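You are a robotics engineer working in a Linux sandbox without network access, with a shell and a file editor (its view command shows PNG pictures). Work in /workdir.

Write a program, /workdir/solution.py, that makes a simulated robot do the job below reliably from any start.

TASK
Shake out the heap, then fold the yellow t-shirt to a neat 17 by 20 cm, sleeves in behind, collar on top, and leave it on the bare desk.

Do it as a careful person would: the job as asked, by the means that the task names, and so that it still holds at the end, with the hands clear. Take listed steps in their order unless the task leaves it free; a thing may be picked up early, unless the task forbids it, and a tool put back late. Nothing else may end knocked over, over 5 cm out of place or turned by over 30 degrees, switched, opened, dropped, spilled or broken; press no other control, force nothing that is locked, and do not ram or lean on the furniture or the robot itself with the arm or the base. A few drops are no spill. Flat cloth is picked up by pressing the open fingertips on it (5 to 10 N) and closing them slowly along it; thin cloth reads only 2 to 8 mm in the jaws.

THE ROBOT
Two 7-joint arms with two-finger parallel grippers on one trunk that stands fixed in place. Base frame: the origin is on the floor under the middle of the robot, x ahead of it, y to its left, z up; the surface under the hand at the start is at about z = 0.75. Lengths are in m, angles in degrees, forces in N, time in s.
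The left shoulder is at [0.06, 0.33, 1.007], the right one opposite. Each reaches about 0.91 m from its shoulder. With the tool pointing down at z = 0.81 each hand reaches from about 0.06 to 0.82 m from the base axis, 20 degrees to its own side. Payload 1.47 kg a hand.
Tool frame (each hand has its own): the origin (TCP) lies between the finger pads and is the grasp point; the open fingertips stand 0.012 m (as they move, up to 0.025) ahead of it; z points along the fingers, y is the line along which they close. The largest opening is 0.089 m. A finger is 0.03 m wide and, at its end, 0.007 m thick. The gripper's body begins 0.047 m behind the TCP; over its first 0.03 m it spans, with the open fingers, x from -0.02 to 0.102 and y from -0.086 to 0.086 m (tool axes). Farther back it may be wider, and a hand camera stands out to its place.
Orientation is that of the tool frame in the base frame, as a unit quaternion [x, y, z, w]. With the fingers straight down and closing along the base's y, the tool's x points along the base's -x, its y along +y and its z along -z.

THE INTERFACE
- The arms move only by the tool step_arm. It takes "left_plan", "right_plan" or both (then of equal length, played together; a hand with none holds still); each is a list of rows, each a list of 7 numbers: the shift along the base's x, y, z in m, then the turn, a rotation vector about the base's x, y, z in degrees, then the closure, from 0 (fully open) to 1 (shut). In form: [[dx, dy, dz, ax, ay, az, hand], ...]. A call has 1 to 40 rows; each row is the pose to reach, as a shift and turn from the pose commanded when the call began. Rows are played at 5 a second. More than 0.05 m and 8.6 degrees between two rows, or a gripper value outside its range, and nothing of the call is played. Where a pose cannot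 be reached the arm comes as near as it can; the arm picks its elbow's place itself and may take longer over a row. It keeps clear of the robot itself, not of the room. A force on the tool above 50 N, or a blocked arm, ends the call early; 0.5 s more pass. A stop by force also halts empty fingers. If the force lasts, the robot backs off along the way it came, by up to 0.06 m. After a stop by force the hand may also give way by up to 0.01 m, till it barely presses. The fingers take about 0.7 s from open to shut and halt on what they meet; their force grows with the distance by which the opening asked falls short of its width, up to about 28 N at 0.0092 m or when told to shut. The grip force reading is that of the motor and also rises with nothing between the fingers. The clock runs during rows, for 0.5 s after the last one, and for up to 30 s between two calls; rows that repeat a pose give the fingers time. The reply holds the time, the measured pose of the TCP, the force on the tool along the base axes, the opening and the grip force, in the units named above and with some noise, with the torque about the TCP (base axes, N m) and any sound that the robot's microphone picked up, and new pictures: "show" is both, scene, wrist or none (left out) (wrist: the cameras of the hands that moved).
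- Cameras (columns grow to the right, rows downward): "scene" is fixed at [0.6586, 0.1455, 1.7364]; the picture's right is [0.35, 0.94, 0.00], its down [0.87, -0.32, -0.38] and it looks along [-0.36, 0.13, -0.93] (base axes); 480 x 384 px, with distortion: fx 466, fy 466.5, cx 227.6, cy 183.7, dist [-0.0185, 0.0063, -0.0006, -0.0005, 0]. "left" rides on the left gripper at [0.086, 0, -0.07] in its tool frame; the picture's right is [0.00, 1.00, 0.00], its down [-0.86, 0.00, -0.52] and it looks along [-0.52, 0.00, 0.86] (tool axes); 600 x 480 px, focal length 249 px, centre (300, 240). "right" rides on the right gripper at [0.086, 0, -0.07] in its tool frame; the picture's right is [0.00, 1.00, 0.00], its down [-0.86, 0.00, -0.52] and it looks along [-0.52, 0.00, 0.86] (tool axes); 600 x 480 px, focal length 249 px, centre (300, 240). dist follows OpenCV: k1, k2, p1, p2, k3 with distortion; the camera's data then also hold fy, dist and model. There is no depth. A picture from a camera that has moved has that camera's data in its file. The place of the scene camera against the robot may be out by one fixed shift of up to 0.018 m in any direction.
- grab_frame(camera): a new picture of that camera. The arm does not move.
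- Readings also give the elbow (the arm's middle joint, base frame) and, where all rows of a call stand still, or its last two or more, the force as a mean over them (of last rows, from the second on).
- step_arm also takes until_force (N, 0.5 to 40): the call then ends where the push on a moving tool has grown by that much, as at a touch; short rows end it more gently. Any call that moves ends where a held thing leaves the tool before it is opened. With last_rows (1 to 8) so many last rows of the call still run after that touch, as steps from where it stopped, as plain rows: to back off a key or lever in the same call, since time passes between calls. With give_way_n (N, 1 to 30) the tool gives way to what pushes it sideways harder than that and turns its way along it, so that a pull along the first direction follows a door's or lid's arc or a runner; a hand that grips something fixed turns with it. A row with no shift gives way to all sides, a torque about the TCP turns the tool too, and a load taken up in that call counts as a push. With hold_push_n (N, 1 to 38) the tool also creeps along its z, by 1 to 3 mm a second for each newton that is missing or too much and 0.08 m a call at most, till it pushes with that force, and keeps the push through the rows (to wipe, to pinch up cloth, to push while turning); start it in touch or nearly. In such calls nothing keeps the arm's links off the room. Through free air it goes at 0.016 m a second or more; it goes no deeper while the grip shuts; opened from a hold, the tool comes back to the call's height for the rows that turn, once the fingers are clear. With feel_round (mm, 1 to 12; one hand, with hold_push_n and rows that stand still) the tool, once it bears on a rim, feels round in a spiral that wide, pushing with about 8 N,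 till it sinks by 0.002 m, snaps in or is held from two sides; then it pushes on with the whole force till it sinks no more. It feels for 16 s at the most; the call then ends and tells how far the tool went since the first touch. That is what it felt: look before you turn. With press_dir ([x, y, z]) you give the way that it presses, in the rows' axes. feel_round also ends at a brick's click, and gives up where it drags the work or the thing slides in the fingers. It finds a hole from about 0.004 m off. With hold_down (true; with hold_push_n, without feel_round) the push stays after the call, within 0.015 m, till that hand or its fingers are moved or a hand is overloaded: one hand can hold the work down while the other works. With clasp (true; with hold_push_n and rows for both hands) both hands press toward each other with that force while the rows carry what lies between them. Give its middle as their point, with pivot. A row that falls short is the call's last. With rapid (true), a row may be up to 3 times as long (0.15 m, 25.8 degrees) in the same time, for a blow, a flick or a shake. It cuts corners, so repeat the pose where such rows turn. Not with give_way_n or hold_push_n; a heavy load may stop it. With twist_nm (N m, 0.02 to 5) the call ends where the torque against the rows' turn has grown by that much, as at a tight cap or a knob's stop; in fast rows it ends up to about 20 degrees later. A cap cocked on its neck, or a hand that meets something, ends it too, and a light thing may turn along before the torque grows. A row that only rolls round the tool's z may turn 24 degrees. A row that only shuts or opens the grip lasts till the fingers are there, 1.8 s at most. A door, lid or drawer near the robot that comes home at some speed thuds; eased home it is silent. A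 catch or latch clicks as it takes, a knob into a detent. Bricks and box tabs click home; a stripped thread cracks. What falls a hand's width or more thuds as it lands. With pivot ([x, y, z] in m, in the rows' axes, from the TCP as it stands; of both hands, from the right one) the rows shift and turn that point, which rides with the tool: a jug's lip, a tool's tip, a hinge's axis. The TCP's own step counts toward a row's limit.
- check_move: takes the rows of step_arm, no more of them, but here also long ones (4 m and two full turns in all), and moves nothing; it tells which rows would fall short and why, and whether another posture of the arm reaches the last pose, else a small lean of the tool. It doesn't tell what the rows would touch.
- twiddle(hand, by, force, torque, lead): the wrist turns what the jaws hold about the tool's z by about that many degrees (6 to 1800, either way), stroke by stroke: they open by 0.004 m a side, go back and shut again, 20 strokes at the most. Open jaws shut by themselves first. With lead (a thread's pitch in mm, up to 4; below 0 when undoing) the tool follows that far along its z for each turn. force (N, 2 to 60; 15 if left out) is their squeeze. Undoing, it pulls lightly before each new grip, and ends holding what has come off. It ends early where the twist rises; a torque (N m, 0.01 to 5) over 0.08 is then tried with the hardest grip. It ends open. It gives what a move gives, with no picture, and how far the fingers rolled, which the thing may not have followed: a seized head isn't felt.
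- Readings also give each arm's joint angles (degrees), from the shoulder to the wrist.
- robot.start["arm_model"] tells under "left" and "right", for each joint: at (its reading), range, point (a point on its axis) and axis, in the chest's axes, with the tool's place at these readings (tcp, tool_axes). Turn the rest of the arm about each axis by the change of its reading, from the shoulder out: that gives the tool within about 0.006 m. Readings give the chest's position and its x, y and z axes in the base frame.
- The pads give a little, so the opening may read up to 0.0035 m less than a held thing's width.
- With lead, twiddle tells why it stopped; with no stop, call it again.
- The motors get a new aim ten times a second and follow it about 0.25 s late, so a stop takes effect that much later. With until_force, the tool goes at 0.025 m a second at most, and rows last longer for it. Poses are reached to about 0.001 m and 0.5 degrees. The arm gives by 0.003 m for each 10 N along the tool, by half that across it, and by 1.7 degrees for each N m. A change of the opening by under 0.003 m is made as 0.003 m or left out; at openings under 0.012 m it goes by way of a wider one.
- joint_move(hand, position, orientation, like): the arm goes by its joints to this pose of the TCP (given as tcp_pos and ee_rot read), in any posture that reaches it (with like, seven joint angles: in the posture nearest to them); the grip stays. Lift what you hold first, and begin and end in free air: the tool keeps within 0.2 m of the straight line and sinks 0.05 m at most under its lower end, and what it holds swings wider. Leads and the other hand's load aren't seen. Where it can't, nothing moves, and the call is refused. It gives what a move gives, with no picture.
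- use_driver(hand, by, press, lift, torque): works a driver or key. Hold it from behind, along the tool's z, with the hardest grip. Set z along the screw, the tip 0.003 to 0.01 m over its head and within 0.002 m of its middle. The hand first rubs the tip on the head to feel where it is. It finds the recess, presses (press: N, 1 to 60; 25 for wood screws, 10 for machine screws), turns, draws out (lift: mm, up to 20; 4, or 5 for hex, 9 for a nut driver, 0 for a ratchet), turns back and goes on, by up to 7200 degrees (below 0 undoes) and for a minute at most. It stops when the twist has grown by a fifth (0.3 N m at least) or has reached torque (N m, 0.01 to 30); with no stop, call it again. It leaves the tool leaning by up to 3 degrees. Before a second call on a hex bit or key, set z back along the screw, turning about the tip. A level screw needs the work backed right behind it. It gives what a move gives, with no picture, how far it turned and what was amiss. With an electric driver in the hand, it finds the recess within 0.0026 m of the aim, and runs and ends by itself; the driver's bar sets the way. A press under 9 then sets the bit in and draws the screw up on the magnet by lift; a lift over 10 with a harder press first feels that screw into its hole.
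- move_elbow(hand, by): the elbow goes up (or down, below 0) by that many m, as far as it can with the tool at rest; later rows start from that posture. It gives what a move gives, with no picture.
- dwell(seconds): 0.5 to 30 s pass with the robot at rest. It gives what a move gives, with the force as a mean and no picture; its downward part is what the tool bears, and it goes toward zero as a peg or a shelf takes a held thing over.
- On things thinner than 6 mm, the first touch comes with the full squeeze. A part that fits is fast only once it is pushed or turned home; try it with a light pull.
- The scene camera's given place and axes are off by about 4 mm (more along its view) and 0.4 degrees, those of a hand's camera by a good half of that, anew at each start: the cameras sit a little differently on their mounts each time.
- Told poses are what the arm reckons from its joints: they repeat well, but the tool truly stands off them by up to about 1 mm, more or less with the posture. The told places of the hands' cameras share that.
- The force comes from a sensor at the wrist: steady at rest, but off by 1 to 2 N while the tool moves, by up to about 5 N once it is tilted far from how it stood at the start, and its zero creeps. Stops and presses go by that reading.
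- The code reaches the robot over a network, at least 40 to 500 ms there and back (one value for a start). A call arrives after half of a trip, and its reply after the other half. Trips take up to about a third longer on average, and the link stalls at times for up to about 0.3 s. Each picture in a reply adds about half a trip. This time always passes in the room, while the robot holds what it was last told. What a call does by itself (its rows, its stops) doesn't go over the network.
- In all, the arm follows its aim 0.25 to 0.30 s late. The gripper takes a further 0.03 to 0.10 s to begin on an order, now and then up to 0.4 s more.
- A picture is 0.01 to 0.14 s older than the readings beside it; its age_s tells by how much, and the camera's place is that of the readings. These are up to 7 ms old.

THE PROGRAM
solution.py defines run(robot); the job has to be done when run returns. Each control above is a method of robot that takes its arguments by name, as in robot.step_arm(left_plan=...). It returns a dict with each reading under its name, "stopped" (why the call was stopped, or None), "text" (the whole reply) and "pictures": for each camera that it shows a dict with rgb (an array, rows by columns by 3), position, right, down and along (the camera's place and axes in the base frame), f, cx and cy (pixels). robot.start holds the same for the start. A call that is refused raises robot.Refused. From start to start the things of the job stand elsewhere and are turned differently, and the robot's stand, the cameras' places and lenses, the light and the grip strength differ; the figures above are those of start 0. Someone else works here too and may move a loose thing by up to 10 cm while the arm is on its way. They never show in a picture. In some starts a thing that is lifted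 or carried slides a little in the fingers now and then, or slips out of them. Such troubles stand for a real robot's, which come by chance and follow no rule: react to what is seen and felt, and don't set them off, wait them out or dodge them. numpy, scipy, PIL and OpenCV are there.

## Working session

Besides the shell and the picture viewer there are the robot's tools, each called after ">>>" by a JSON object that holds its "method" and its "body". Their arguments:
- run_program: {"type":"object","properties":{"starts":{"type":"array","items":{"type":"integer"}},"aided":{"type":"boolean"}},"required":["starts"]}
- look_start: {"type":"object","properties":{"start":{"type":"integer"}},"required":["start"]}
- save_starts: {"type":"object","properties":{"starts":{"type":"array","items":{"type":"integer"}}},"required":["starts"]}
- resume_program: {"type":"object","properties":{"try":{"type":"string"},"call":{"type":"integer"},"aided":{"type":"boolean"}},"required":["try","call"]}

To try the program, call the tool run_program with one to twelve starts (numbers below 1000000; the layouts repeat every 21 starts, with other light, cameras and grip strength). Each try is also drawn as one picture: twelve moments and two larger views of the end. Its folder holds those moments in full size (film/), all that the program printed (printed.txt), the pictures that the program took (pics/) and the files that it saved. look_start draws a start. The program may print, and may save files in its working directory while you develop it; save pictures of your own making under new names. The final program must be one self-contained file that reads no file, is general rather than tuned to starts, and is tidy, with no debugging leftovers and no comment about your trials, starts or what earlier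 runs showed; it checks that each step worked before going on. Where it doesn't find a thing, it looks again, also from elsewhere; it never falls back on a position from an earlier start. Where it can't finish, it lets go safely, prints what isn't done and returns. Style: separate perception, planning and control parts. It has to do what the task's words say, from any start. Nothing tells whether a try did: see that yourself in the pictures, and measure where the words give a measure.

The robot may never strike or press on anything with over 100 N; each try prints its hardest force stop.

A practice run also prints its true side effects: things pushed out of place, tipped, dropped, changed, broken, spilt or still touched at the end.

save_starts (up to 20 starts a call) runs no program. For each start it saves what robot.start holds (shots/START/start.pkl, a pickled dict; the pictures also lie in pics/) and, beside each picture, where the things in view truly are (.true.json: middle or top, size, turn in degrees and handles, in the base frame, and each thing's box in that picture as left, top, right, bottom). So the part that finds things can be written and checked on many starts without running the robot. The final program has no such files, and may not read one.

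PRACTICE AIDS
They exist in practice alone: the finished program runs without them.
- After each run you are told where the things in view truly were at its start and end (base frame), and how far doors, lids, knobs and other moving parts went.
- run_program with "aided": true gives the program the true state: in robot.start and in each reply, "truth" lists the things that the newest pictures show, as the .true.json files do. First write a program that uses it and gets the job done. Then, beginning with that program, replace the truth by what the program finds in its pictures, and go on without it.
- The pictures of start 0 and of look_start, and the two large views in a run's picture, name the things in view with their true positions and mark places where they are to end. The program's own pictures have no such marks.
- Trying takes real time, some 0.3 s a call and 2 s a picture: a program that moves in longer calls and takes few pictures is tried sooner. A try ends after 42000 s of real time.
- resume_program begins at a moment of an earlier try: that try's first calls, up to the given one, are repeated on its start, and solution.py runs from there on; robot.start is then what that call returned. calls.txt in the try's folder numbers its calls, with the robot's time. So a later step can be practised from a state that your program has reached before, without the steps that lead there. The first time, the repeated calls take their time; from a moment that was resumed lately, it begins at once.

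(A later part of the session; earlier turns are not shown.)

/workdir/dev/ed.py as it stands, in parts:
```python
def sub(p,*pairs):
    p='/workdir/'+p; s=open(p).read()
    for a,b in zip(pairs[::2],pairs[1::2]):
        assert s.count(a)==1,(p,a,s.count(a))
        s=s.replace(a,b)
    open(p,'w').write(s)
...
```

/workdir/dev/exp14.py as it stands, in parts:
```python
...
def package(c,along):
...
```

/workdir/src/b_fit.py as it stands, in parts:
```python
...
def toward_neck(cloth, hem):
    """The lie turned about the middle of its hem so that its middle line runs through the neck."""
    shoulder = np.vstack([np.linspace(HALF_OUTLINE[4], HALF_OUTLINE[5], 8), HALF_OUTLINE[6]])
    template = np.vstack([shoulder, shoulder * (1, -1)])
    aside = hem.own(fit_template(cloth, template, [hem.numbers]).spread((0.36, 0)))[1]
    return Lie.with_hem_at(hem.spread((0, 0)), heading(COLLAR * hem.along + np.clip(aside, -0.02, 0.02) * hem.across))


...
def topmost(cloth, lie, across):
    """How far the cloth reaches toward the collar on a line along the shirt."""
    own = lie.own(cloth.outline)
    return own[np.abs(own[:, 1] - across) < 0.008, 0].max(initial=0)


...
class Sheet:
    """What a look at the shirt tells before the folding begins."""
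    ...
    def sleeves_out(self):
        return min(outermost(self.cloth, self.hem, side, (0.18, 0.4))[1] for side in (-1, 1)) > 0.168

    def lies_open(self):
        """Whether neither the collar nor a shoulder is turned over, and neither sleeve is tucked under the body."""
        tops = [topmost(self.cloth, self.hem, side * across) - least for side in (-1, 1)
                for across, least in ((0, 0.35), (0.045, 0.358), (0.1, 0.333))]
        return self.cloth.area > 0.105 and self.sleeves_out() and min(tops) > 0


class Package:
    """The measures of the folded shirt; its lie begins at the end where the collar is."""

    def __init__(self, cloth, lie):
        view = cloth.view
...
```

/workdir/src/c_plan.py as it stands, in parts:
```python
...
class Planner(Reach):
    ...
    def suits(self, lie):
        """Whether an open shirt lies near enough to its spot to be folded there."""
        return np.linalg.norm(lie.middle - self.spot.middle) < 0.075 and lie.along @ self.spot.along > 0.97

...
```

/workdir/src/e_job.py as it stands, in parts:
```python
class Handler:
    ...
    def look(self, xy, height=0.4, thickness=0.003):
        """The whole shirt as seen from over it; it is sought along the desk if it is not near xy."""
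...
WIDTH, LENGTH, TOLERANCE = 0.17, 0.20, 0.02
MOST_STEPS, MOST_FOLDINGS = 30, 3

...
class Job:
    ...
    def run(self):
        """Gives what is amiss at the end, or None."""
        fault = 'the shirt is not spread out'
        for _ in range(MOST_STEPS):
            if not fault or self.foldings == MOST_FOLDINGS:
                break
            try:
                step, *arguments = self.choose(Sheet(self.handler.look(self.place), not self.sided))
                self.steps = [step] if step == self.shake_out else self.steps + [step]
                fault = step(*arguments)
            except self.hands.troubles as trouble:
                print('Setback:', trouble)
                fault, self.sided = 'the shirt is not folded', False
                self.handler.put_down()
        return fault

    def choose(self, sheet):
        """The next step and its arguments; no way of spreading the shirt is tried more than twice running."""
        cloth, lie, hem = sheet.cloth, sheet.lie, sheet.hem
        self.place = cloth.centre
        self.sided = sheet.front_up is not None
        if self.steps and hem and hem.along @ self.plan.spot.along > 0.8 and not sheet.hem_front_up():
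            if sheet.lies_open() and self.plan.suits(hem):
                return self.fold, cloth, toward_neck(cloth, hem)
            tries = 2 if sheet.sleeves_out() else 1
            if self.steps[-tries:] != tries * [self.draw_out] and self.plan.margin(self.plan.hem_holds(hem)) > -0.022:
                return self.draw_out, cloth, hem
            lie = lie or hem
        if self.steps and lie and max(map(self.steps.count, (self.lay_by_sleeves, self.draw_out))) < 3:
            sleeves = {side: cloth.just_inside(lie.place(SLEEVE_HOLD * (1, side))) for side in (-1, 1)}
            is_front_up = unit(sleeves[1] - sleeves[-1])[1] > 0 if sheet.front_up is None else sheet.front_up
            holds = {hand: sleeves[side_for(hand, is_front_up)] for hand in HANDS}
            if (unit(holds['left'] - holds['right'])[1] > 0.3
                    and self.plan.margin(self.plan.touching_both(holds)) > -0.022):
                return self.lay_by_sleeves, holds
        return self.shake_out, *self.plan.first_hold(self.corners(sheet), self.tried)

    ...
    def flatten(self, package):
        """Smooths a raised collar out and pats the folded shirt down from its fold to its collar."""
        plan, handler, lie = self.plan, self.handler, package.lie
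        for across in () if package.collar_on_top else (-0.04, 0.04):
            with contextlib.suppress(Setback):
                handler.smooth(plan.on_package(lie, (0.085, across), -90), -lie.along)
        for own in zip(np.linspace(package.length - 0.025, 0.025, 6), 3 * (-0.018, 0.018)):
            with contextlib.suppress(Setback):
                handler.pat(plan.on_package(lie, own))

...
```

```bash
cd /workdir && cat src/c_plan.py
```

```text
# ---------------------------------------------------------------- planning

FINGER = 0.024          # fingertips ahead of the TCP while the jaws are half shut
SHOULDER = {hand: np.array([0.06, 0.33 * SIDE[hand], 1.007]) for hand in HANDS}
UPPER_ARM, FOREARM, WRIST_OFFSET, TOOL_LENGTH = 0.298, 0.351, 0.076, 0.247
SHOULDER_LAG = np.radians(25)   # how far the upper arm may point beside the hand
FOREARM_KINK = np.radians(12)   # how much steeper the forearm is at the wrist than on its way from the elbow
# Balls that cover a hand (x, y, z in the tool's axes, radius) and a forearm (back from the wrist, outward, radius).
HAND_BALLS = np.array([(0, side * y, z, radius) for side in (-1, 1) for y, z, radius in
                       ((0.02, 0.005, 0.022), (0.048, -0.03, 0.028), (0.06, -0.06, 0.028), (0.015, -0.105, 0.045))]
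                      + [(0, 0, z, 0.045) for z in (-0.07, -0.16, -0.21, -0.255)]
                      + [(0.09, 0, -0.08, 0.028), (0.07, 0, -0.125, 0.025)])
ARM_BALLS = np.array([(back, out, radius) for back in (0, 0.05, 0.1, 0.15)
                      for out, radius in ((0, 0.045), (0.07, 0.03))])
CAMERA = np.array([0.086, 0, -0.07])
ANY_TILT = (-25, 85)
NEAREST = 0.2           # the fingertips stay this far ahead of the robot's middle
THINGS_HEIGHT = 0.16    # what stands on the desk is taken to be this tall

SLEEVE_HOLD = np.array([0.29, 0.17])
HEM_HOLD = np.array([0.012, 0.125])
SLEEVE_HINGE, HEM_HINGE = 0.081, 0.086    # from the shirt's middle line to its side folds
FOLD_SUM = 0.343        # a hold's distance from the hem before the last fold plus that after it
HOOK = 0.016            # cloth that a pinch takes up
COLLAR_OPENING = 0.038
COLLAR_TILTS = {'left': (-20, -20), 'right': (20, 85)}    # keep two hands apart that both face left


class Pose(namedtuple('Pose', 'tip yaw tilt roll', defaults=[0.0])):
    """Fingertip place; the hand's camera faces yaw, its fingers lean that way by tilt and to the left by roll."""

    @property
    def rotation(self):
        return Rotation.from_euler('xyz', [180 + self.roll, -self.tilt, self.yaw], degrees=True)

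    @property
    def tcp(self):
        return self.tip - self.rotation.apply([0, 0, FINGER])

    @property
    def height(self):
        return self.tip[2] - DESK_Z

    @property
    def gap(self):
        """How high the lower corner of the fingers is over the desk."""
        return max(0.001, self.height - 0.015 * abs(np.sin(np.radians(self.tilt))))

    def shifted(self, by):
        return self._replace(tip=self.tip + by)

    def toward(self, goal, share):
        return Pose(*(a + (b - a) * share for a, b in zip(self, goal)))


def outward(hand, tip):
    return heading(tip[:2] - SHOULDER[hand][:2])


class Reach:
    """Chooses poses that leave an arm neither stretched nor cramped, and clear of what is round it."""

    def __init__(self, wall):
        self.wall = wall

    def gap(self, points):
        """How far points in the air are from what the arms must not touch."""
        return self.wall - points[..., 1]

    def room(self, tcp, turn, wrist, back, out):
        """The least gap round a hand and its forearm, for each of several postures."""
        hand = tcp[:, None] + HAND_BALLS[:, :3] @ turn.transpose(0, 2, 1)
        forearm = wrist[:, None] + ARM_BALLS[:, :2] @ np.stack([back, out], axis=1)
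        return (self.gap(np.hstack([hand, forearm])) - np.r_[HAND_BALLS[:, 3], ARM_BALLS[:, 2]]).min(1)

    def ease_and_room(self, hand, tip, yaws, tilts):
        """With the elbow up, for each of several poses: how far the arm is from its limits, and its room."""
        angles = np.column_stack(np.broadcast_arrays(180, -tilts, yaws))
        turn = Rotation.from_euler('xyz', angles, degrees=True).as_matrix()
        fingers = turn[:, :, 2]
        wrist = tip - (FINGER + TOOL_LENGTH) * fingers - SHOULDER[hand]
        aside = wrist - (wrist * fingers).sum(1, keepdims=True) * fingers
        wrist -= WRIST_OFFSET * aside / np.maximum(np.linalg.norm(aside, axis=1, keepdims=True), WRIST_OFFSET)
        length, level = np.linalg.norm(wrist, axis=1), np.hypot(wrist[:, 0], wrist[:, 1]) + 1e-6
        bend = np.arccos(np.clip((UPPER_ARM ** 2 + length ** 2 - FOREARM ** 2) / (2 * UPPER_ARM * length), -1, 1))
        ahead, up = UPPER_ARM * direction(np.degrees(np.arctan2(wrist[:, 2], level) + bend))
        elbow = SHOULDER[hand][1] + ahead * np.sin(np.arctan2(wrist[:, 1], wrist[:, 0]) - SHOULDER_LAG * (ahead < 0))
        slope = (np.arctan2(up - wrist[:, 2], level - ahead) + FOREARM_KINK)[:, None]
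        forward = wrist * (1, 1, 0) / level[:, None]
        back = np.sin(slope) * UP - np.cos(slope) * forward
        hinge, left = np.cross(fingers, back), np.cross(UP, forward)
        ease = np.min([UPPER_ARM + FOREARM - length, length - 0.175, level - 0.1, self.wall - 0.1 - elbow,
                       0.012 + 0.1 * (hinge * left).sum(1)], axis=0)
        out = hinge + 0.1 * left
        out *= SIDE[hand] / np.linalg.norm(out, axis=1, keepdims=True)
        return ease, self.room(tip - FINGER * fingers, turn, SHOULDER[hand] + wrist, back, out)

    def spare(self, hand, tip, yaws, tilts):
        """What an arm has to spare in reach and in room, where lack of room weighs more."""
        ease, room = np.subtract(self.ease_and_room(hand, tip, yaws, tilts), 0.02)
        return np.min([ease, room, 3 * room], axis=0)

    def pose(self, hand, tip, yaw=None, tilt=0, limits=ANY_TILT):
        """The pose at a fingertip place whose lean is nearest to tilt; it faces outward unless a yaw is given."""
        swings, tilts = (grid.ravel() for grid in np.meshgrid(
            np.arange(-24, 25, 8) if yaw is None else 0,
            np.arange(limits[0], min(limits[1], 50 + 150 * max(0, tip[2] - DESK_Z)) + 1, 2.5)))
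        yaws = swings + (outward(hand, tip) if yaw is None else yaw)
        strain = np.maximum(0, 0.015 - self.spare(hand, tip, yaws, tilts))
        best = np.argmin(strain + 2e-4 * np.abs(tilts - tilt) + 4e-4 * np.abs(swings))
        return Pose(np.asarray(tip, float), yaws[best], tilts[best])

    def toward(self, hand, tip, yaw=None, tilt=0, least_ease=0.03):
        """The pose at a fingertip place in free air, or as near to it as the arm comes with some ease."""
        for _ in range(30):
            pose = self.pose(hand, tip, yaw, tilt)
            if self.ease_and_room(hand, *pose[:3])[0] > least_ease or np.linalg.norm(tip - SHOULDER[hand]) < 0.65:
                break
            tip = tip - 0.01 * np.r_[direction(outward(hand, tip)), 0]
        return pose

    def look(self, hand, xy, height):
        """Aims the hand's camera at a place, with the fingers outside the picture of it."""
        yaw, choices = 0 if hand == 'left' else outward(hand, xy), []
        for rank, tilt in enumerate((20, 10, 30, 0, 40, -10)):
            ahead, _, up = Pose(np.zeros(3), 0, tilt).rotation.apply(CAMERA - (0, 0, FINGER))
            x, y = xy + ((height + up) * np.tan(np.radians(13 - tilt)) - ahead) * direction(yaw)
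            tip = above((x, min(y, self.wall - 0.16)), height)
            choices.append((min(self.spare(hand, tip, yaw, tilt)[0], 0.015), -rank, Pose(tip, yaw, tilt)))
        return max(choices)[2]

    def both(self, tips):
        """Poses for two hands side by side, turned so little toward each other that their cameras stay apart."""
        yaws = {hand: self.pose(hand, tip).yaw for hand, tip in tips.items()}
        allowed = 30 + 500 * max(0, np.linalg.norm(tips['left'] - tips['right']) - 0.22)
        excess = max(0, yaws['right'] - yaws['left'] - allowed)
        slack = {hand: np.clip(0.86 - np.linalg.norm((tip - SHOULDER[hand])[:2]), 0.01, 0.3) ** 2
                 for hand, tip in tips.items()}
        return {hand: self.pose(hand, tip, yaws[hand] + SIDE[hand] * excess * slack[hand] / sum(slack.values()))
                for hand, tip in tips.items()}

    def pair(self, lie, along, height, span):
        """Both hands on a line across a lie whose collar is toward the robot."""
        return self.both({hand: above(lie.spread((along, -SIDE[hand] * span / 2)), height) for hand in HANDS})


def on_corner(pose):
    """Moves a leaning pose so that the lower corner of the fingers is what comes down on its place."""
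    lean, half_width = np.radians(pose.tilt), 0.013 * np.clip(pose.tilt / 15, -1, 1)
    return pose.shifted(np.r_[half_width * np.cos(lean) * direction(pose.yaw), half_width * np.sin(lean)])


def arc(start, end, landing):
    """Fingertip places that turn an edge of the cloth over, keeping it just short of taut."""
    length = np.linalg.norm(end - start[:2])
    return [above(start[:2] + (end - start[:2]) * (1 - np.cos(np.pi * s)) / 2,
                  (start[2] - DESK_Z) * (1 - s) + landing * s + 0.45 * length * np.sin(np.pi * s))
            for s in np.linspace(0, 1, 9)[1:]]


def jutting_corners(cloth):
    """Pinch places just inside the corners that jut out of the cloth, with the share of cloth round each."""
    kernel = disc(0.045).astype(np.float32)
    share = cv2.filter2D(cloth.mask.astype(np.float32), -1, kernel / kernel.sum())
    shares = share[tuple(np.round(to_cell(cloth.outline)).astype(int).T)]
    corners = []
    for i in np.argsort(shares):
        if all(np.linalg.norm(cloth.outline[i] - tip) > 0.05 for tip, _ in corners) and len(corners) < 8:
            corners.append((cloth.outline[i], shares[i]))
    return [(inside_of(cloth, tip), share) for tip, share in corners]


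def inside_of(cloth, tip, depth=0.02):
    near = cloth.points[np.linalg.norm(cloth.points - tip, axis=1) < 0.04]
    return tip + depth * unit(near.mean(0) - tip)


def side_for(hand, is_front_up):
    """The side of a lie that a hand has to hold if the shirt is to be laid down on its front."""
    return SIDE[hand] if is_front_up else -SIDE[hand]


def sleeve_fold(cloth, lie, side, again):
    """Where to take a sleeve and where to lay it, as (along, outward); None if it has stayed folded in."""
    along, across = outermost(cloth, lie, side, (0.235, 0.26))
    if again and across < SLEEVE_HINGE + 0.028:
        return None
    return (along, across - 0.008), (along + 0.02, 2 * SLEEVE_HINGE + HOOK - across)


def hem_fold(cloth, lie, side, again):
    """The same for a lower side; its corner, which the sleeve has drawn up, is laid back on the hem."""
    drawn_up, jut = hem_corner(cloth, lie, side)
    if again and jut < HEM_HINGE + 0.028:
        along, across = outermost(cloth, lie, side, (0.02, 0.12))
        return ((along, across - 0.008), (along, 2 * HEM_HINGE - across)) if across > HEM_HINGE + 0.012 else None
    along, across = outermost(cloth, lie, side, max(0.05, drawn_up + 0.025) + np.array([0, 0.01]))
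    return (along, across - 0.008), (along - max(0, drawn_up - 0.005), 2 * HEM_HINGE + HOOK - HEM)


class Planner(Reach):
    """Places and tracks for each step that suit the arms and keep clear of what is on the desk."""

    def __init__(self, desk):
        super().__init__(desk.left)
        self.desk = desk
        self.lanes = np.arange(desk.left - 0.8, desk.left - 0.25, 0.02)
        self.trail_middle = {hand: self._trail_middle(hand) for hand in HANDS}
        self.sheet_end = self._sheet_end()
        self.spot = self._spot()
        self.sleeves_end = self._sleeves_end()

    def gap(self, points):
        beside, over = self.desk.clearance(points), points[..., 2] - DESK_Z - THINGS_HEIGHT
        things = np.where((beside > 0) & (over > 0), np.hypot(beside, over), np.maximum(beside, over))
        return np.minimum(things, super().gap(points))

    def margin(self, *waypoints):
        """The least that the hands have to spare; well below zero the poses will not do."""
        return min(min(self.spare(hand, *pose[:3])[0], 3 * (pose.tip[0] - NEAREST))
                   for waypoint in waypoints for hand, pose in waypoint.items())

    def _worth(self, waypoints, cloth):
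        return min(self.margin(*waypoints), self.desk.clearance(np.array(cloth)).min() - 0.02)

    def _middle_best(self, choices, worth):
        """Of the choices that are about as good as the best, the middle one."""
        values = np.array([min(worth(choice), 0.015) for choice in choices])
        good = np.flatnonzero(values > values.max() - 0.002)
        return choices[good[len(good) // 2]]

    def park(self, hand):
        y = min(0.6, self.wall - 0.19) if hand == 'left' else -0.36
        return Pose(np.array([0.35, y, DESK_Z + 0.33]), 0, 10)

    def touching(self, hand, xy, yaw=None, limits=ANY_TILT):
        return {hand: on_corner(self.pose(hand, above(xy, 0.002), yaw, 0, limits))}

    def touching_both(self, places):
        poses = self.both({hand: above(xy, 0.002) for hand, xy in places.items()})
        return {hand: on_corner(pose) for hand, pose in poses.items()}

    def first_hold(self, choices, tried):
        """The best of (hand, place, cost) for picking the shirt up by one corner."""
        def cost(choice):
            hand, xy, own_cost = choice
            return (own_cost + 15 * max(0, 0.01 - self.margin(self.touching(hand, xy)))
                    + 0.5 * np.linalg.norm(xy - self.sheet_end.spread((0, 0))) + 0.8 * xy[0]
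                    + 15 * max(0, 0.012 - self.desk.inset(xy)) + 0.05 * (hand == 'right')
                    + 15 * max(0, 0.22 - np.linalg.norm(xy - self.park(other(hand)).tip[:2]))
                    + 0.2 * sum(np.linalg.norm(xy - place) < 0.03 for place in tried))
        return min(choices, key=cost)[:2]

    def far_end(self, hand, cloth, held):
        """The pinch place within a hand's reach that lies farthest from where the other hand holds the cloth."""
        def worth(xy):
            return (np.linalg.norm(xy - held) + 15 * min(0, self.margin(self.touching(hand, xy)) + 0.015)
                    + 15 * min(0, self.desk.inset(xy) - 0.005))
        tips = cloth.outline[np.argsort(-np.linalg.norm(cloth.outline - held, axis=1))]
        return max((inside_of(cloth, tip) for tip in tips[:len(tips) // 2:5]), key=worth)

    def trail(self, hand, middle=None):
        """Lowers the hanging shirt along the desk, its free end toward the other hand."""
        middle = self.trail_middle[hand] if middle is None else middle
        return [{hand: self.toward(hand, above(middle + (0, SIDE[hand] * aside), height))}
                for aside, height in ((-0.17, 0.50), (-0.13, 0.42), (0.17, 0.12), (0.25, 0.06))]

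    def _trail_middle(self, hand):
        def worth(middle):
            free_end = [self.touching(other(hand), middle + (ahead, -0.13 * SIDE[hand])) for ahead in (-0.06, 0.06)]
            return self._worth(self.trail(hand, middle) + free_end,
                               [middle + (ahead, aside) for ahead in (-0.09, 0.09) for aside in (-0.22, 0, 0.22)])
        return self._middle_best([np.array([self.desk.near + 0.16, y]) for y in self.lanes], worth)

    def laying(self, end, length, span):
        """Lays a hanging sheet down while both hands come toward the robot, to the hem line of the lie end."""
        slope = np.linspace((length - 0.02, length - 0.05), (0.06, 0.04), 3)
        return [self.pair(end, -back, height, span)
                for back, height in ((length + 0.03, length + 0.04), *slope, (0, 0.012))]

    def _sheet_end(self):
        def worth(end):
            far_sleeve = [self.touching(hand, end.spread((-0.21, -0.08 * SIDE[hand]))) for hand in HANDS]
            return self._worth(self.laying(end, 0.26, 0.44) + far_sleeve,
                               [end.spread((-back, side * aside)) for side in (-1, 1)
                                for back, aside in ((0.1, 0.2), (0.24, 0.13))])
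        return self._middle_best([Lie.with_hem_at((self.desk.near + 0.065, y), 180) for y in self.lanes], worth)

    def _sleeves_end(self):
        def worth(end):
            hems = [self.touching_both({hand: end.spread((-back, -SIDE[hand] * HEM_HOLD[1])) for hand in HANDS})
                    for back in (0.23, 0.27)]
            spare = self._worth(self.laying(end, SLEEVE_HOLD[0], 2 * SLEEVE_HOLD[1]) + hems,
                                [end.spread((-0.28, side * HEM)) for side in (-1, 1)])
            return (min(spare, 0.015) - 0.05 * abs(self.spot.own(end.middle)[1])
                    + 0.1 * self.desk.inset(end.spread((0, 0))))
        return max((Lie.with_hem_at((self.desk.near + inset, y), 180)
                    for y in self.lanes if abs(y - self.spot.middle[1]) < 0.09 for inset in (0.05, 0.08)), key=worth)

    def hem_holds(self, hem):
        return self.touching_both({hand: hem.spread(HEM_HOLD * (1, -SIDE[hand])) for hand in HANDS})

    def suits(self, lie):
        """Whether an open shirt lies near enough to its spot to be folded there."""
        return np.linalg.norm(lie.middle - self.spot.middle) < 0.075 and lie.along @ self.spot.along > 0.97

    def by_hem(self, lie, stations):
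        return [self.pair(lie, along, height, 2 * HEM_HOLD[1] + 0.005) for along, height in stations]

    def drawing_out(self, spot):
        """Lays the shirt down by its hem while both hands go away from the robot."""
        return self.by_hem(spot, ((0.192, 0.19), (0.072, 0.05), (HEM_HOLD[0], 0.012)))

    def tipping(self, hem, length):
        """Lifts the hem past the upright, so that a flap of the collar falls open; gives that and the lie to follow."""
        crease = min(length, 0.27)
        aside = np.clip(hem.own(self.spot.spread((crease, 0)))[1], -0.08, 0.08)
        draw = max(0, NEAREST + 0.025 - hem.spread((crease + 0.09, 0))[0])
        lane = Lie.with_hem_at(hem.spread((-draw, aside)), heading(hem.along))
        stations = [(0.03 - crease, 0.07), (-0.14, 0.21), (0, 0.26)] + 3 * [(0.09, 0.235)] + [(0, 0.265)]
        beyond = min(draw, 0.03) - self.spot.own(lane.spread((0, 0)))[0]
        beyond = max(0, min(beyond, self.desk.inset(self.spot.spread((0, 0))) - 0.02, 0.055))
        return (self.by_hem(lane, [(crease + past, height) for past, height in stations]),
                self.spot.shifted(-beyond * self.spot.along))

    def _spot(self):
        """Where the open shirt is to lie: within reach for all folds, its collar as little over the edge as can be."""
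        def worth(spot):
            hem = spot.spread(np.linspace((0, -HEM), (0, HEM), 15))
            room = min(self.desk.clearance(spot.spread(OUTLINE)).min() - 0.02, self.desk.bareness(hem).min() - 0.005,
                       self.desk.inset(hem).min() - 0.035)
            if room < -0.02:
                return 5 * room
            folds = [self.side_fold(spot, side, *edge)[0] for side in (-1, 1)
                     for edge in (((0.02, 0.138), (0.02, 0.025)), ((0.25, 0.215), (0.25, -0.02)))]
            inset = spot.spread((0.37, 0))[0] - self.desk.near
            collar = [self.at_shoulders(spot, [(along + inset, -0.068), (along + inset, 0.068)])
                      for along in (0.33, 0.17)]
            spare = min(room, self.margin(self.drawing_out(spot)[-1], *collar), *folds)
            overhang = max(0, 0.005 - self.desk.inset(spot.spread(OUTLINE)).min())
            return min(spare, 0.01) + 0.05 * min(spare, 0.04) - 0.2 * overhang - 0.04 * abs(spot.along[1])

        def spot_at(numbers):
            return Lie.with_hem_at(numbers[:2], 180 + 300 * numbers[2])
        first = max(((self.desk.near + 0.37, y, 0) for y in self.lanes), key=lambda n: worth(spot_at(n)))
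        simplex = first + np.vstack([np.zeros(3), np.diag([-0.03, 0.03, -0.03])])
        return spot_at(optimize.minimize(lambda n: -worth(spot_at(n)), first, method='Nelder-Mead',
                                         options={'initial_simplex': simplex, 'maxfev': 120}).x)

    def side_fold(self, lie, side, start, end):
        """(margin, hand, yaw) for carrying an edge across the shirt, the jaws closing along the way they go."""
        places = [lie.spread(np.multiply(own, (1, side))) for own in (start, end)]
        square, choices = heading(-lie.along), []
        for hand, skew in ((hand, skew) for skew in (0, 15, 30) for hand in HANDS):
            yaw = square + np.clip(outward(hand, places[0]) - square, -skew, skew)
            choices.append((self.margin(*(self.touching(hand, xy, yaw) for xy in places)), hand, yaw))
            if choices[-1][0] > 0.012:
                break
        return max(choices)

    def carry(self, hand, tips, yaw, tilt):
        return [{hand: self.pose(hand, tip, yaw, tilt)} for tip in tips]

    def at_shoulders(self, lie, holds, height=0.002):
        """Both hands over the narrow shirt, at holds in its own axes, their jaws closing along it."""
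        return {hand: on_corner(self.pose(hand, above(xy, height), heading(-lie.across), 0, COLLAR_TILTS[hand]))
                for hand, xy in zip(HANDS, lie.spread(holds))}

    def collar_raising(self, drawn, holds):
        """Lifts the collar end till the shirt has come to the lie drawn, and stands it over the middle."""
        return [self.at_shoulders(drawn, holds - (back, 0), height)
                for back, height in ((0.06, 0.137), (holds[:, 0].mean() - 0.2, 0.145))]

    def collar_laying(self, lie, holds):
        """Rolls the collar half over low, so that the sleeves cannot swing out from under it."""
        return [self.at_shoulders(lie, holds * (-1, 1) + (FOLD_SUM + short, 0), height)
                for short, height in ((0.12, 0.085), (0.06, 0.04), (0, 0.024))]

    def drawn(self, lie, holds):
        """The lie to which the shirt has to be drawn for both hands to reach its hem."""
        def worth(draw):
            drawn = lie.shifted(draw * lie.along)
            corners = drawn.spread([(along, across) for along in (-0.025, 0.18) for across in (-0.09, 0, 0.09)])
            spare = self.margin(self.collar_raising(drawn, holds)[0], self.collar_laying(drawn, holds + (0.05, 0))[-1])
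            return min(spare, self.desk.inset(corners).min() - 0.015, self.desk.bareness(corners).min() - 0.01,
                       0.012) - 0.05 * draw
        return lie.shifted(max(np.arange(0.03, 0.225, 0.01), key=worth) * lie.along)

    def on_package(self, lie, own, turn=0):
        """The left hand on the folded shirt, its jaws across it or turned from there."""
        return self.touching('left', lie.spread(own), heading(-lie.along) + turn)['left']
```

```bash
cd /workdir && cat src/a_head.py src/d_ctl.py; cat dev/dry.sh dev/build.sh dev/ed.py; cat dev/t_open.py
```

```text
"""Shake out a heaped t-shirt and fold it on the desk, sleeves behind, collar on top."""
import contextlib
from collections import namedtuple

import cv2
import numpy as np
from scipy import ndimage, optimize
from scipy.spatial.transform import Rotation

HANDS = ('left', 'right')
SIDE = {'left': 1, 'right': -1}
DESK_Z = 0.75
UP = np.array([0.0, 0.0, 1.0])


class Setback(Exception):
    """A step did not work; the job goes on from a new look at the desk."""


class Lost(Exception):
    """Something that the job needs is nowhere to be seen."""


def unit(v):
    v = np.asarray(v, float)
    return v / (np.linalg.norm(v) + 1e-12)


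def heading(v):
    return float(np.degrees(np.arctan2(v[1], v[0])))


def direction(degrees):
    return np.array([np.cos(np.radians(degrees)), np.sin(np.radians(degrees))])


def left_of(v):
    return np.array([-v[1], v[0]])


def above(xy, height):
    return np.array([xy[0], xy[1], DESK_Z + height])


def other(hand):
    return 'right' if hand == 'left' else 'left'


# ---------------------------------------------------------------- control

FULL_OPENING = 0.089
OPEN, SHUT = 0.0, 1.0
GOOD_ROOM, LEAST_ROOM = 0.025, 0.004
ELBOW_IN = 13           # twist of the left upper arm that turns its elbow away from the wall


def closure(opening):
    return 1 - opening / FULL_OPENING


class ArmModel:
    """An arm's kinematics, to choose its posture and to foresee where its links will go; angles are in radians."""

    ELBOW_UP = np.radians([0, 0, 0, 100, 0, 80, 0])

    def __init__(self, start, hand):
        model, chest = start['arm_model'][hand], np.array(start['chest position'])
        self.at = np.radians(model['at'])
        self.limits = np.radians(model['range'])
        self.points = np.array(model['point']) + chest
        self.axes = np.array([unit(axis) for axis in model['axis']])
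        self.tcp = np.array(model['tcp']) + chest
        self.tool = Rotation.from_matrix(np.array(model['tool_axes']).T).as_matrix()
        axes = self.forward(self.ELBOW_UP)[3]
        self.outward, self.forearm_way = SIDE[hand] * np.sign(axes[:, 1]), np.sign(axes[4, 0])

    def forward(self, angles):
        turns = Rotation.from_rotvec(self.axes * (angles - self.at)[:, None]).as_matrix()
        turn, shift, points, axes = np.eye(3), np.zeros(3), [], []
        for point, axis, step in zip(self.points, self.axes, turns):
            points.append(turn @ point + shift)
            axes.append(turn @ axis)
            shift = turn @ (point - step @ point) + shift
            turn = turn @ step
        return turn @ self.tcp + shift, turn @ self.tool, np.array(points), np.array(axes)

    def _nearer(self, angles, tcp, turn, twist=None):
        """The least change of the joints toward a tool pose, and toward a twist if one is given."""
        here, tool, points, axes = self.forward(angles)
        error = np.r_[tcp - here, 0.3 * Rotation.from_matrix(turn @ tool.T).as_rotvec()]
        jacobian = np.vstack([np.cross(axes, here - points).T, 0.3 * axes.T])
        inverse = jacobian.T @ np.linalg.inv(jacobian @ jacobian.T + 1e-4 * np.eye(6))
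        step = inverse @ error
        if twist is not None:
            step += 0.3 * (np.radians(twist) - angles[2]) * (np.eye(7) - inverse @ jacobian)[2]
        return np.clip(angles + step * min(1, 0.4 / (np.abs(step).max() + 1e-9)), *self.limits.T)

    def posture(self, pose, twist, angles=ELBOW_UP):
        """The joint angles near those given that reach a pose with a twist of the upper arm, in degrees."""
        tcp, turn = pose.tcp, pose.rotation.as_matrix()
        for _ in range(40):
            angles = self._nearer(angles, tcp, turn, twist)
        return angles

    def room_along(self, reach, angles, track):
        """The room round the arm in a posture and then at each pose of a track that it follows from there."""
        shapes = [self.forward(angles)]
        for pose in track:
            for _ in range(2):
                angles = self._nearer(angles, pose.tcp, pose.rotation.as_matrix())
            shapes.append(self.forward(angles))
        tcp, turn, points, axes = map(np.array, zip(*shapes))
        out = self.outward[:, None] * axes
        return np.minimum(reach.room(tcp, turn, points[:, 5], -self.forearm_way * axes[:, 4], out[:, 5]),
                          reach.gap(points[:, 3] + 0.07 * out[:, 3]) - 0.048)


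class Hands:
    """Both arms: their readings and smooth moves between poses."""

    def __init__(self, robot):
        self.robot = robot
        self.reading = robot.start
        self.troubles = (Setback, robot.Refused)
        self.models = {h: ArmModel(robot.start, h) for h in HANDS}
        self.reach = Reach(np.inf)
        self.grip = {h: SHUT if self.width(h) < 0.015 else OPEN for h in HANDS}

    def width(self, hand):
        return self.reading[hand + '_gripper_width']

    def force(self, hand):
        return np.array(self.reading[hand + '_wrist_force'])

    def angles(self, hand):
        return np.radians(self.reading[hand + '_joint angles'])

    def pose(self, hand):
        turn = Rotation.from_quat(self.reading[hand + '_ee_rot'])
        roll, pitch, yaw = turn.as_euler('xyz', degrees=True)
        return Pose(self.reading[hand + '_tcp_pos'] + turn.apply([0, 0, FINGER]), yaw, -pitch, roll % 360 - 180)

    def holds(self, hand):
        return self.grip[hand] == SHUT and self.width(hand) > 0.0005

    def picture(self, hand):
        return self.robot.grab_frame(camera=hand)['pictures'][hand]

    def _row(self, hand, pose, grip):
        shift = pose.tcp - self.reading[hand + '_tcp_pos']
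        turn = pose.rotation * Rotation.from_quat(self.reading[hand + '_ee_rot']).inv()
        return [float(v) for v in (*shift, *turn.as_rotvec(degrees=True), grip)]

    def step(self, plans, **options):
        self.reading = self.robot.step_arm(**{h + '_plan': rows for h, rows in plans.items()}, **options)
        for hand, rows in plans.items():
            self.grip[hand] = rows[-1][6]
        return self.reading['stopped']

    def _tracks(self, waypoints, stride=0.04, turn_stride=8.2):
        """Each hand's poses, row by row, on its way through waypoints ({hand: Pose})."""
        here = {h: self.pose(h) for h in HANDS if any(h in w for w in waypoints)}
        tracks = {h: [] for h in here}
        for waypoint in waypoints:
            there = {**here, **waypoint}
            rows = max(max(np.linalg.norm(there[h].tcp - here[h].tcp) / stride,
                           np.abs(np.subtract(there[h][1:], here[h][1:])).sum() / turn_stride) for h in here)
            rows = max(1, int(np.ceil(rows)))
            for h, track in tracks.items():
                track += [here[h].toward(there[h], i / rows) for i in range(1, rows + 1)]
            here = there
        return tracks

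    def room_through(self, hand, poses):
        track = self._tracks([{hand: pose} for pose in poses])[hand]
        return self.models[hand].room_along(self.reach, self.angles(hand), track).min()

    def _make_room(self, hand, track):
        """Twists the arm beforehand if a track leaves it little room; raises Setback if it would touch something."""
        model, here, angles = self.models[hand], self.pose(hand), self.angles(hand)
        room = model.room_along(self.reach, angles, track)
        if room.min() < min(GOOD_ROOM, room[0] - 0.002) and here.gap > 0.005:
            rooms = {twist: model.room_along(self.reach, model.posture(here, twist, angles), track).min()
                     for twist in (0, -20, 20)}
            twist = max(rooms, key=lambda twist: min(rooms[twist], 1.5 * GOOD_ROOM))
            if rooms[twist] > room.min() + 0.006:
                self.swing_elbow(hand, twist)
                room = model.room_along(self.reach, self.angles(hand), track)
        if room.min() < min(LEAST_ROOM, room[0] - 0.002):
            raise Setback(f'the {hand} arm has no room for a move')

    def move(self, *waypoints, grip=None, stride=0.04, **options):
        """Goes through waypoints ({hand: Pose}); raises Setback if there is no room, it is stopped or falls short."""
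        tracks = self._tracks(waypoints, stride)
        grips = {h: self.grip[h] if grip is None else grip for h in tracks}
        for hand, track in tracks.items():
            self._make_room(hand, track)
        for first in range(0, max(map(len, tracks.values())), 40):
            parts = {h: track[first:first + 40] for h, track in tracks.items()}
            stopped = self.step({h: [self._row(h, pose, grips[h]) for pose in parts[h]] for h in parts}, **options)
            if 'until_force' in options:
                return stopped
            missed = max(np.linalg.norm(self.pose(h).tip - part[-1].tip) for h, part in parts.items())
            if stopped or missed > 0.02:
                raise Setback(stopped or 'a pose was out of reach')
        return None

    def _take_posture(self, hand, pose, angles):
        self.reading = self.robot.joint_move(hand=hand, position=pose.tcp.tolist(), like=np.degrees(angles).tolist(),
                                             orientation=pose.rotation.as_quat().tolist())

    def straighten(self, hand, pose, twist=0):
        """Takes the arm by its joints to the elbow-up posture at a pose in free air."""
        self._take_posture(hand, pose, self.models[hand].posture(pose, twist))

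    def swing_elbow(self, hand, twist):
        """Twists the upper arm with the hand in place, in the smaller steps the nearer the hand is to the desk."""
        here, now = self.pose(hand), np.degrees(self.angles(hand)[2])
        with contextlib.suppress(self.robot.Refused):
            if here.gap > 0.25:
                self.straighten(hand, here, twist)
                return
            for stage in np.linspace(now, twist, 2 + int(abs(twist - now) / (150 * np.sqrt(here.gap))))[1:]:
                self._take_posture(hand, here, self.models[hand].posture(here, stage, self.angles(hand)))

    def keep_upright(self, *hands):
        """Brings an elbow back up if it has drifted to one side."""
        for hand in hands:
            if abs(self.angles(hand)[2]) > np.radians(28):
                self.swing_elbow(hand, 0)

    def raise_straight(self, height):
        """Takes both hands straight up to a height over the desk, whichever way they are turned."""
        rise = {h: max(0.0, DESK_Z + height - self.pose(h).tip[2]) for h in HANDS}
        rows = int(np.ceil(max(rise.values()) / 0.04))
        if rows:
            self.step({h: [[0, 0, rise[h] * i / rows, 0, 0, 0, self.grip[h]] for i in range(1, rows + 1)]
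                       for h in HANDS})
cd /workdir; sh dev/build.sh src/e_job.py dev/wrap.py; (python dev/t_fake.py 0 1 5 7 8 10 > /tmp/a.txt 2>&1 &  python dev/t_fake.py 3 11 13 14 15 17 18 > /tmp/b.txt 2>&1; wait); cat /tmp/a.txt /tmp/b.txt | grep -vE "^(Folded|time up)" | cut -c1-330
cd /workdir; cat src/a_head.py src/b_see.py src/b_fit.py src/c_plan.py src/d_ctl.py "$@" > solution.py
def sub(p,*pairs):
    p='/workdir/'+p; s=open(p).read()
    for a,b in zip(pairs[::2],pairs[1::2]):
        assert s.count(a)==1,(p,a,s.count(a))
        s=s.replace(a,b)
    open(p,'w').write(s)
def between(p,a,b,new):
    p='/workdir/'+p; s=open(p).read(); i=s.index(a); j=s.index(b,i) if b else len(s); open(p,'w').write(s[:i]+new+s[j:])
import sys; sys.path[:0]=['.','dev']
from opens import *
R=[]
for name,c,T in opens(sys.argv[1]):
    h=fit_hem(c); l=toward_neck(c,h)
    R.append((T['lies_open'],name,round(c.area*1e3),'top',round(1e3*T['top_z']-750),'neck',round(1e3*l.own(np.array(T['neck'][:2]))[0]),[round(1e3*topmost(c,l,a)) for a in(-.1,-.045,0,.045,.1)],[round(1e3*outermost(c,l,s,(.18,.4))[1]) for s in(-1,1)]))
for r in sorted(R): print(*r)
```

```bash
cd /workdir && cp -r src dev/src_031 && PYTHONPATH=dev python - <<'E'
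from ed import *
sub('src/b_fit.py',
'''    def lies_open(self):
        """Whether neither the collar nor a shoulder is turned over, and neither sleeve is tucked under the body."""
        tops = [topmost(self.cloth, self.hem, side * across) - least for side in (-1, 1)
                for across, least in ((0, 0.35), (0.045, 0.358), (0.1, 0.333))]
        return self.cloth.area > 0.105 and self.sleeves_out() and min(tops) > 0
''','''    def lies_open(self):
        """Whether neither the collar nor a shoulder is turned over, and neither sleeve is tucked under the body."""
        tops = [topmost(self.cloth, self.hem, side * across) - least for side in (-1, 1)
                for across, least in ((0, 0.35), (0.045, 0.358), (0.1, 0.333))]
        return self.cloth.area > 0.105 and self.sleeves_out() and min(tops) > 0

    def lies_smooth(self):
        """Whether the open shirt has its full length, which a pleat or crumpled shoulders would shorten."""
        lie = toward_neck(self.cloth, self.hem)
        return np.mean([topmost(self.cloth, lie, across) for across in (-0.1, -0.045, 0, 0.045, 0.1)]) > 0.361
''')
sub('src/e_job.py',
'''        for _ in range(MOST_STEPS):
            if not fault or self.foldings == MOST_FOLDINGS:
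                break
            try:
                step, *arguments = self.choose(Sheet(self.handler.look(self.place), not self.sided))
''','''        for steps_left in range(MOST_STEPS, 0, -1):
            if not fault or self.foldings == MOST_FOLDINGS:
                break
            try:
                sheet = Sheet(self.handler.look(self.place), not self.sided)
                step, *arguments = self.choose(sheet, steps_left > MOST_STEPS / 2)
''',
'''    def choose(self, sheet):''','''    def choose(self, sheet, exacting):''',
'''            if sheet.lies_open() and self.plan.suits(hem):''','''            if sheet.lies_open() and self.plan.suits(hem) and (sheet.lies_smooth() or not exacting):''',
'''        """Smooths a raised collar out and pats''','''        """Smooths the collar out and pats''',
'''for across in () if package.collar_on_top else (-0.04, 0.04):''','''for across in (-0.04, 0.04):''',
'MOST_STEPS, MOST_FOLDINGS = 30, 3','MOST_STEPS, MOST_FOLDINGS = 36, 3')
sub('src/c_plan.py','0.2 * sum(np.linalg.norm(xy - place) < 0.03 for place in tried)','0.4 * sum(np.linalg.norm(xy - place) < 0.05 for place in tried)')
E
python dev/t_open.py 031 | tail -15; timeout 550 sh dev/dry.sh
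```

```text
0.88 031 673 L1 108 top 35 neck 359 [334, 364, 366, 377, 351] [194, 215]
0.88 031 680 L8 111 top 27 neck 346 [335, 361, 350, 364, 343] [217, 220]
0.89 031 682 L10 109 top 36 neck 366 [358, 377, 364, 382, 360] [198, 165]
0.89 031 683 L11 106 top 21 neck 359 [350, 361, 352, 376, 359] [174, 178]
0.91 031 685 L13 116 top 29 neck 364 [358, 380, 361, 386, 357] [230, 208]
0.91 031 690 L18 112 top 28 neck 375 [359, 388, 373, 386, 359] [192, 198]
0.92 031 679 L7 116 top 25 neck 377 [367, 393, 382, 395, 362] [176, 226]
0.95 031 672 L0 119 top 15 neck 367 [357, 380, 370, 382, 359] [235, 227]
0.95 031 675 L3 114 top 25 neck 366 [348, 372, 360, 365, 343] [212, 214]
0.95 031 677 L5 119 top 16 neck 380 [366, 388, 376, 386, 361] [234, 226]
0.95 031 686 L14 118 top 20 neck 370 [359, 385, 370, 381, 355] [231, 219]
0.96 031 689 L17 116 top 20 neck 365 [352, 385, 375, 383, 353] [224, 230]
0 sim 821 cpu 19 [] retwists 6 (69, 190, 'fold_flap/pinch/travel', 11) (22, 68, 'shake_out/lay', -8) (35, 21) (52, 23)
1 sim 815 cpu 19 [] retwists 8 (27, 627, 'look/view/travel', -18) (37, 70, 'shake_out/lay', -6) (50, 21) (62, 18)
5 sim 857 cpu 20 [] retwists 13 (57, 197, 'fold_flap/pinch/travel', 21) (21, 73, 'shake_out/lay', -6) (34, 19) (41, 13)
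7 sim 837 cpu 19 [] retwists 10 (43, 192, 'fold_flap/pinch/travel', 26) (31, 68, 'shake_out/lay', -5) (35, 23) (51, 13)
8 sim 863 cpu 20 [] retwists 14 (76, 15, 'shake_out/pinch/travel', 26) (16, 74, 'shake_out/lay', -8) (30, 20) (65, 16)
10 sim 821 cpu 21 [] retwists 7 (47, 629, 'shake_out/lay', 14) (39, 230, 'fold_across/lay_over/let_go', 22) (49, 18) (59, 13)
3 sim 820 cpu 20 [] retwists 6 (6, 0, '__init__/survey/raise_straight', -24) (26, 68, 'shake_out/lay', 14) (57, 18) (51, 30)
11 sim 817 cpu 21 [] retwists 8 (40, 198, 'fold_flap/pinch/travel', 9) (20, 136, 'draw_out', -4) (27, 21) (62, 7)
13 sim 835 cpu 19 [] retwists 7 (61, 190, 'fold_flap/pinch/travel', 5) (30, 68, 'shake_out/lay', -4) (38, 21) (50, 13)
14 sim 816 cpu 19 [] retwists 6 (38, 142, 'fold_flap/pinch/travel', -19) (29, 68, 'shake_out/lay', -5) (36, 22) (51, 20)
15 sim 820 cpu 19 [] retwists 9 (44, 140, 'fold_flap/pinch/travel', 0) (23, 70, 'shake_out/lay', -6) (40, 24) (54, 22)
17 sim 814 cpu 21 [] retwists 6 (56, 0, '__init__/survey/raise_straight', -41) (25, 68, 'shake_out/lay', 18) (44, 30) (53, 13)
18 sim 814 cpu 19 [] retwists 8 (6, 0, '__init__/survey/raise_straight', -27) (36, 65, 'shake_out/lay', 25) (48, 23) (45, 20)
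```

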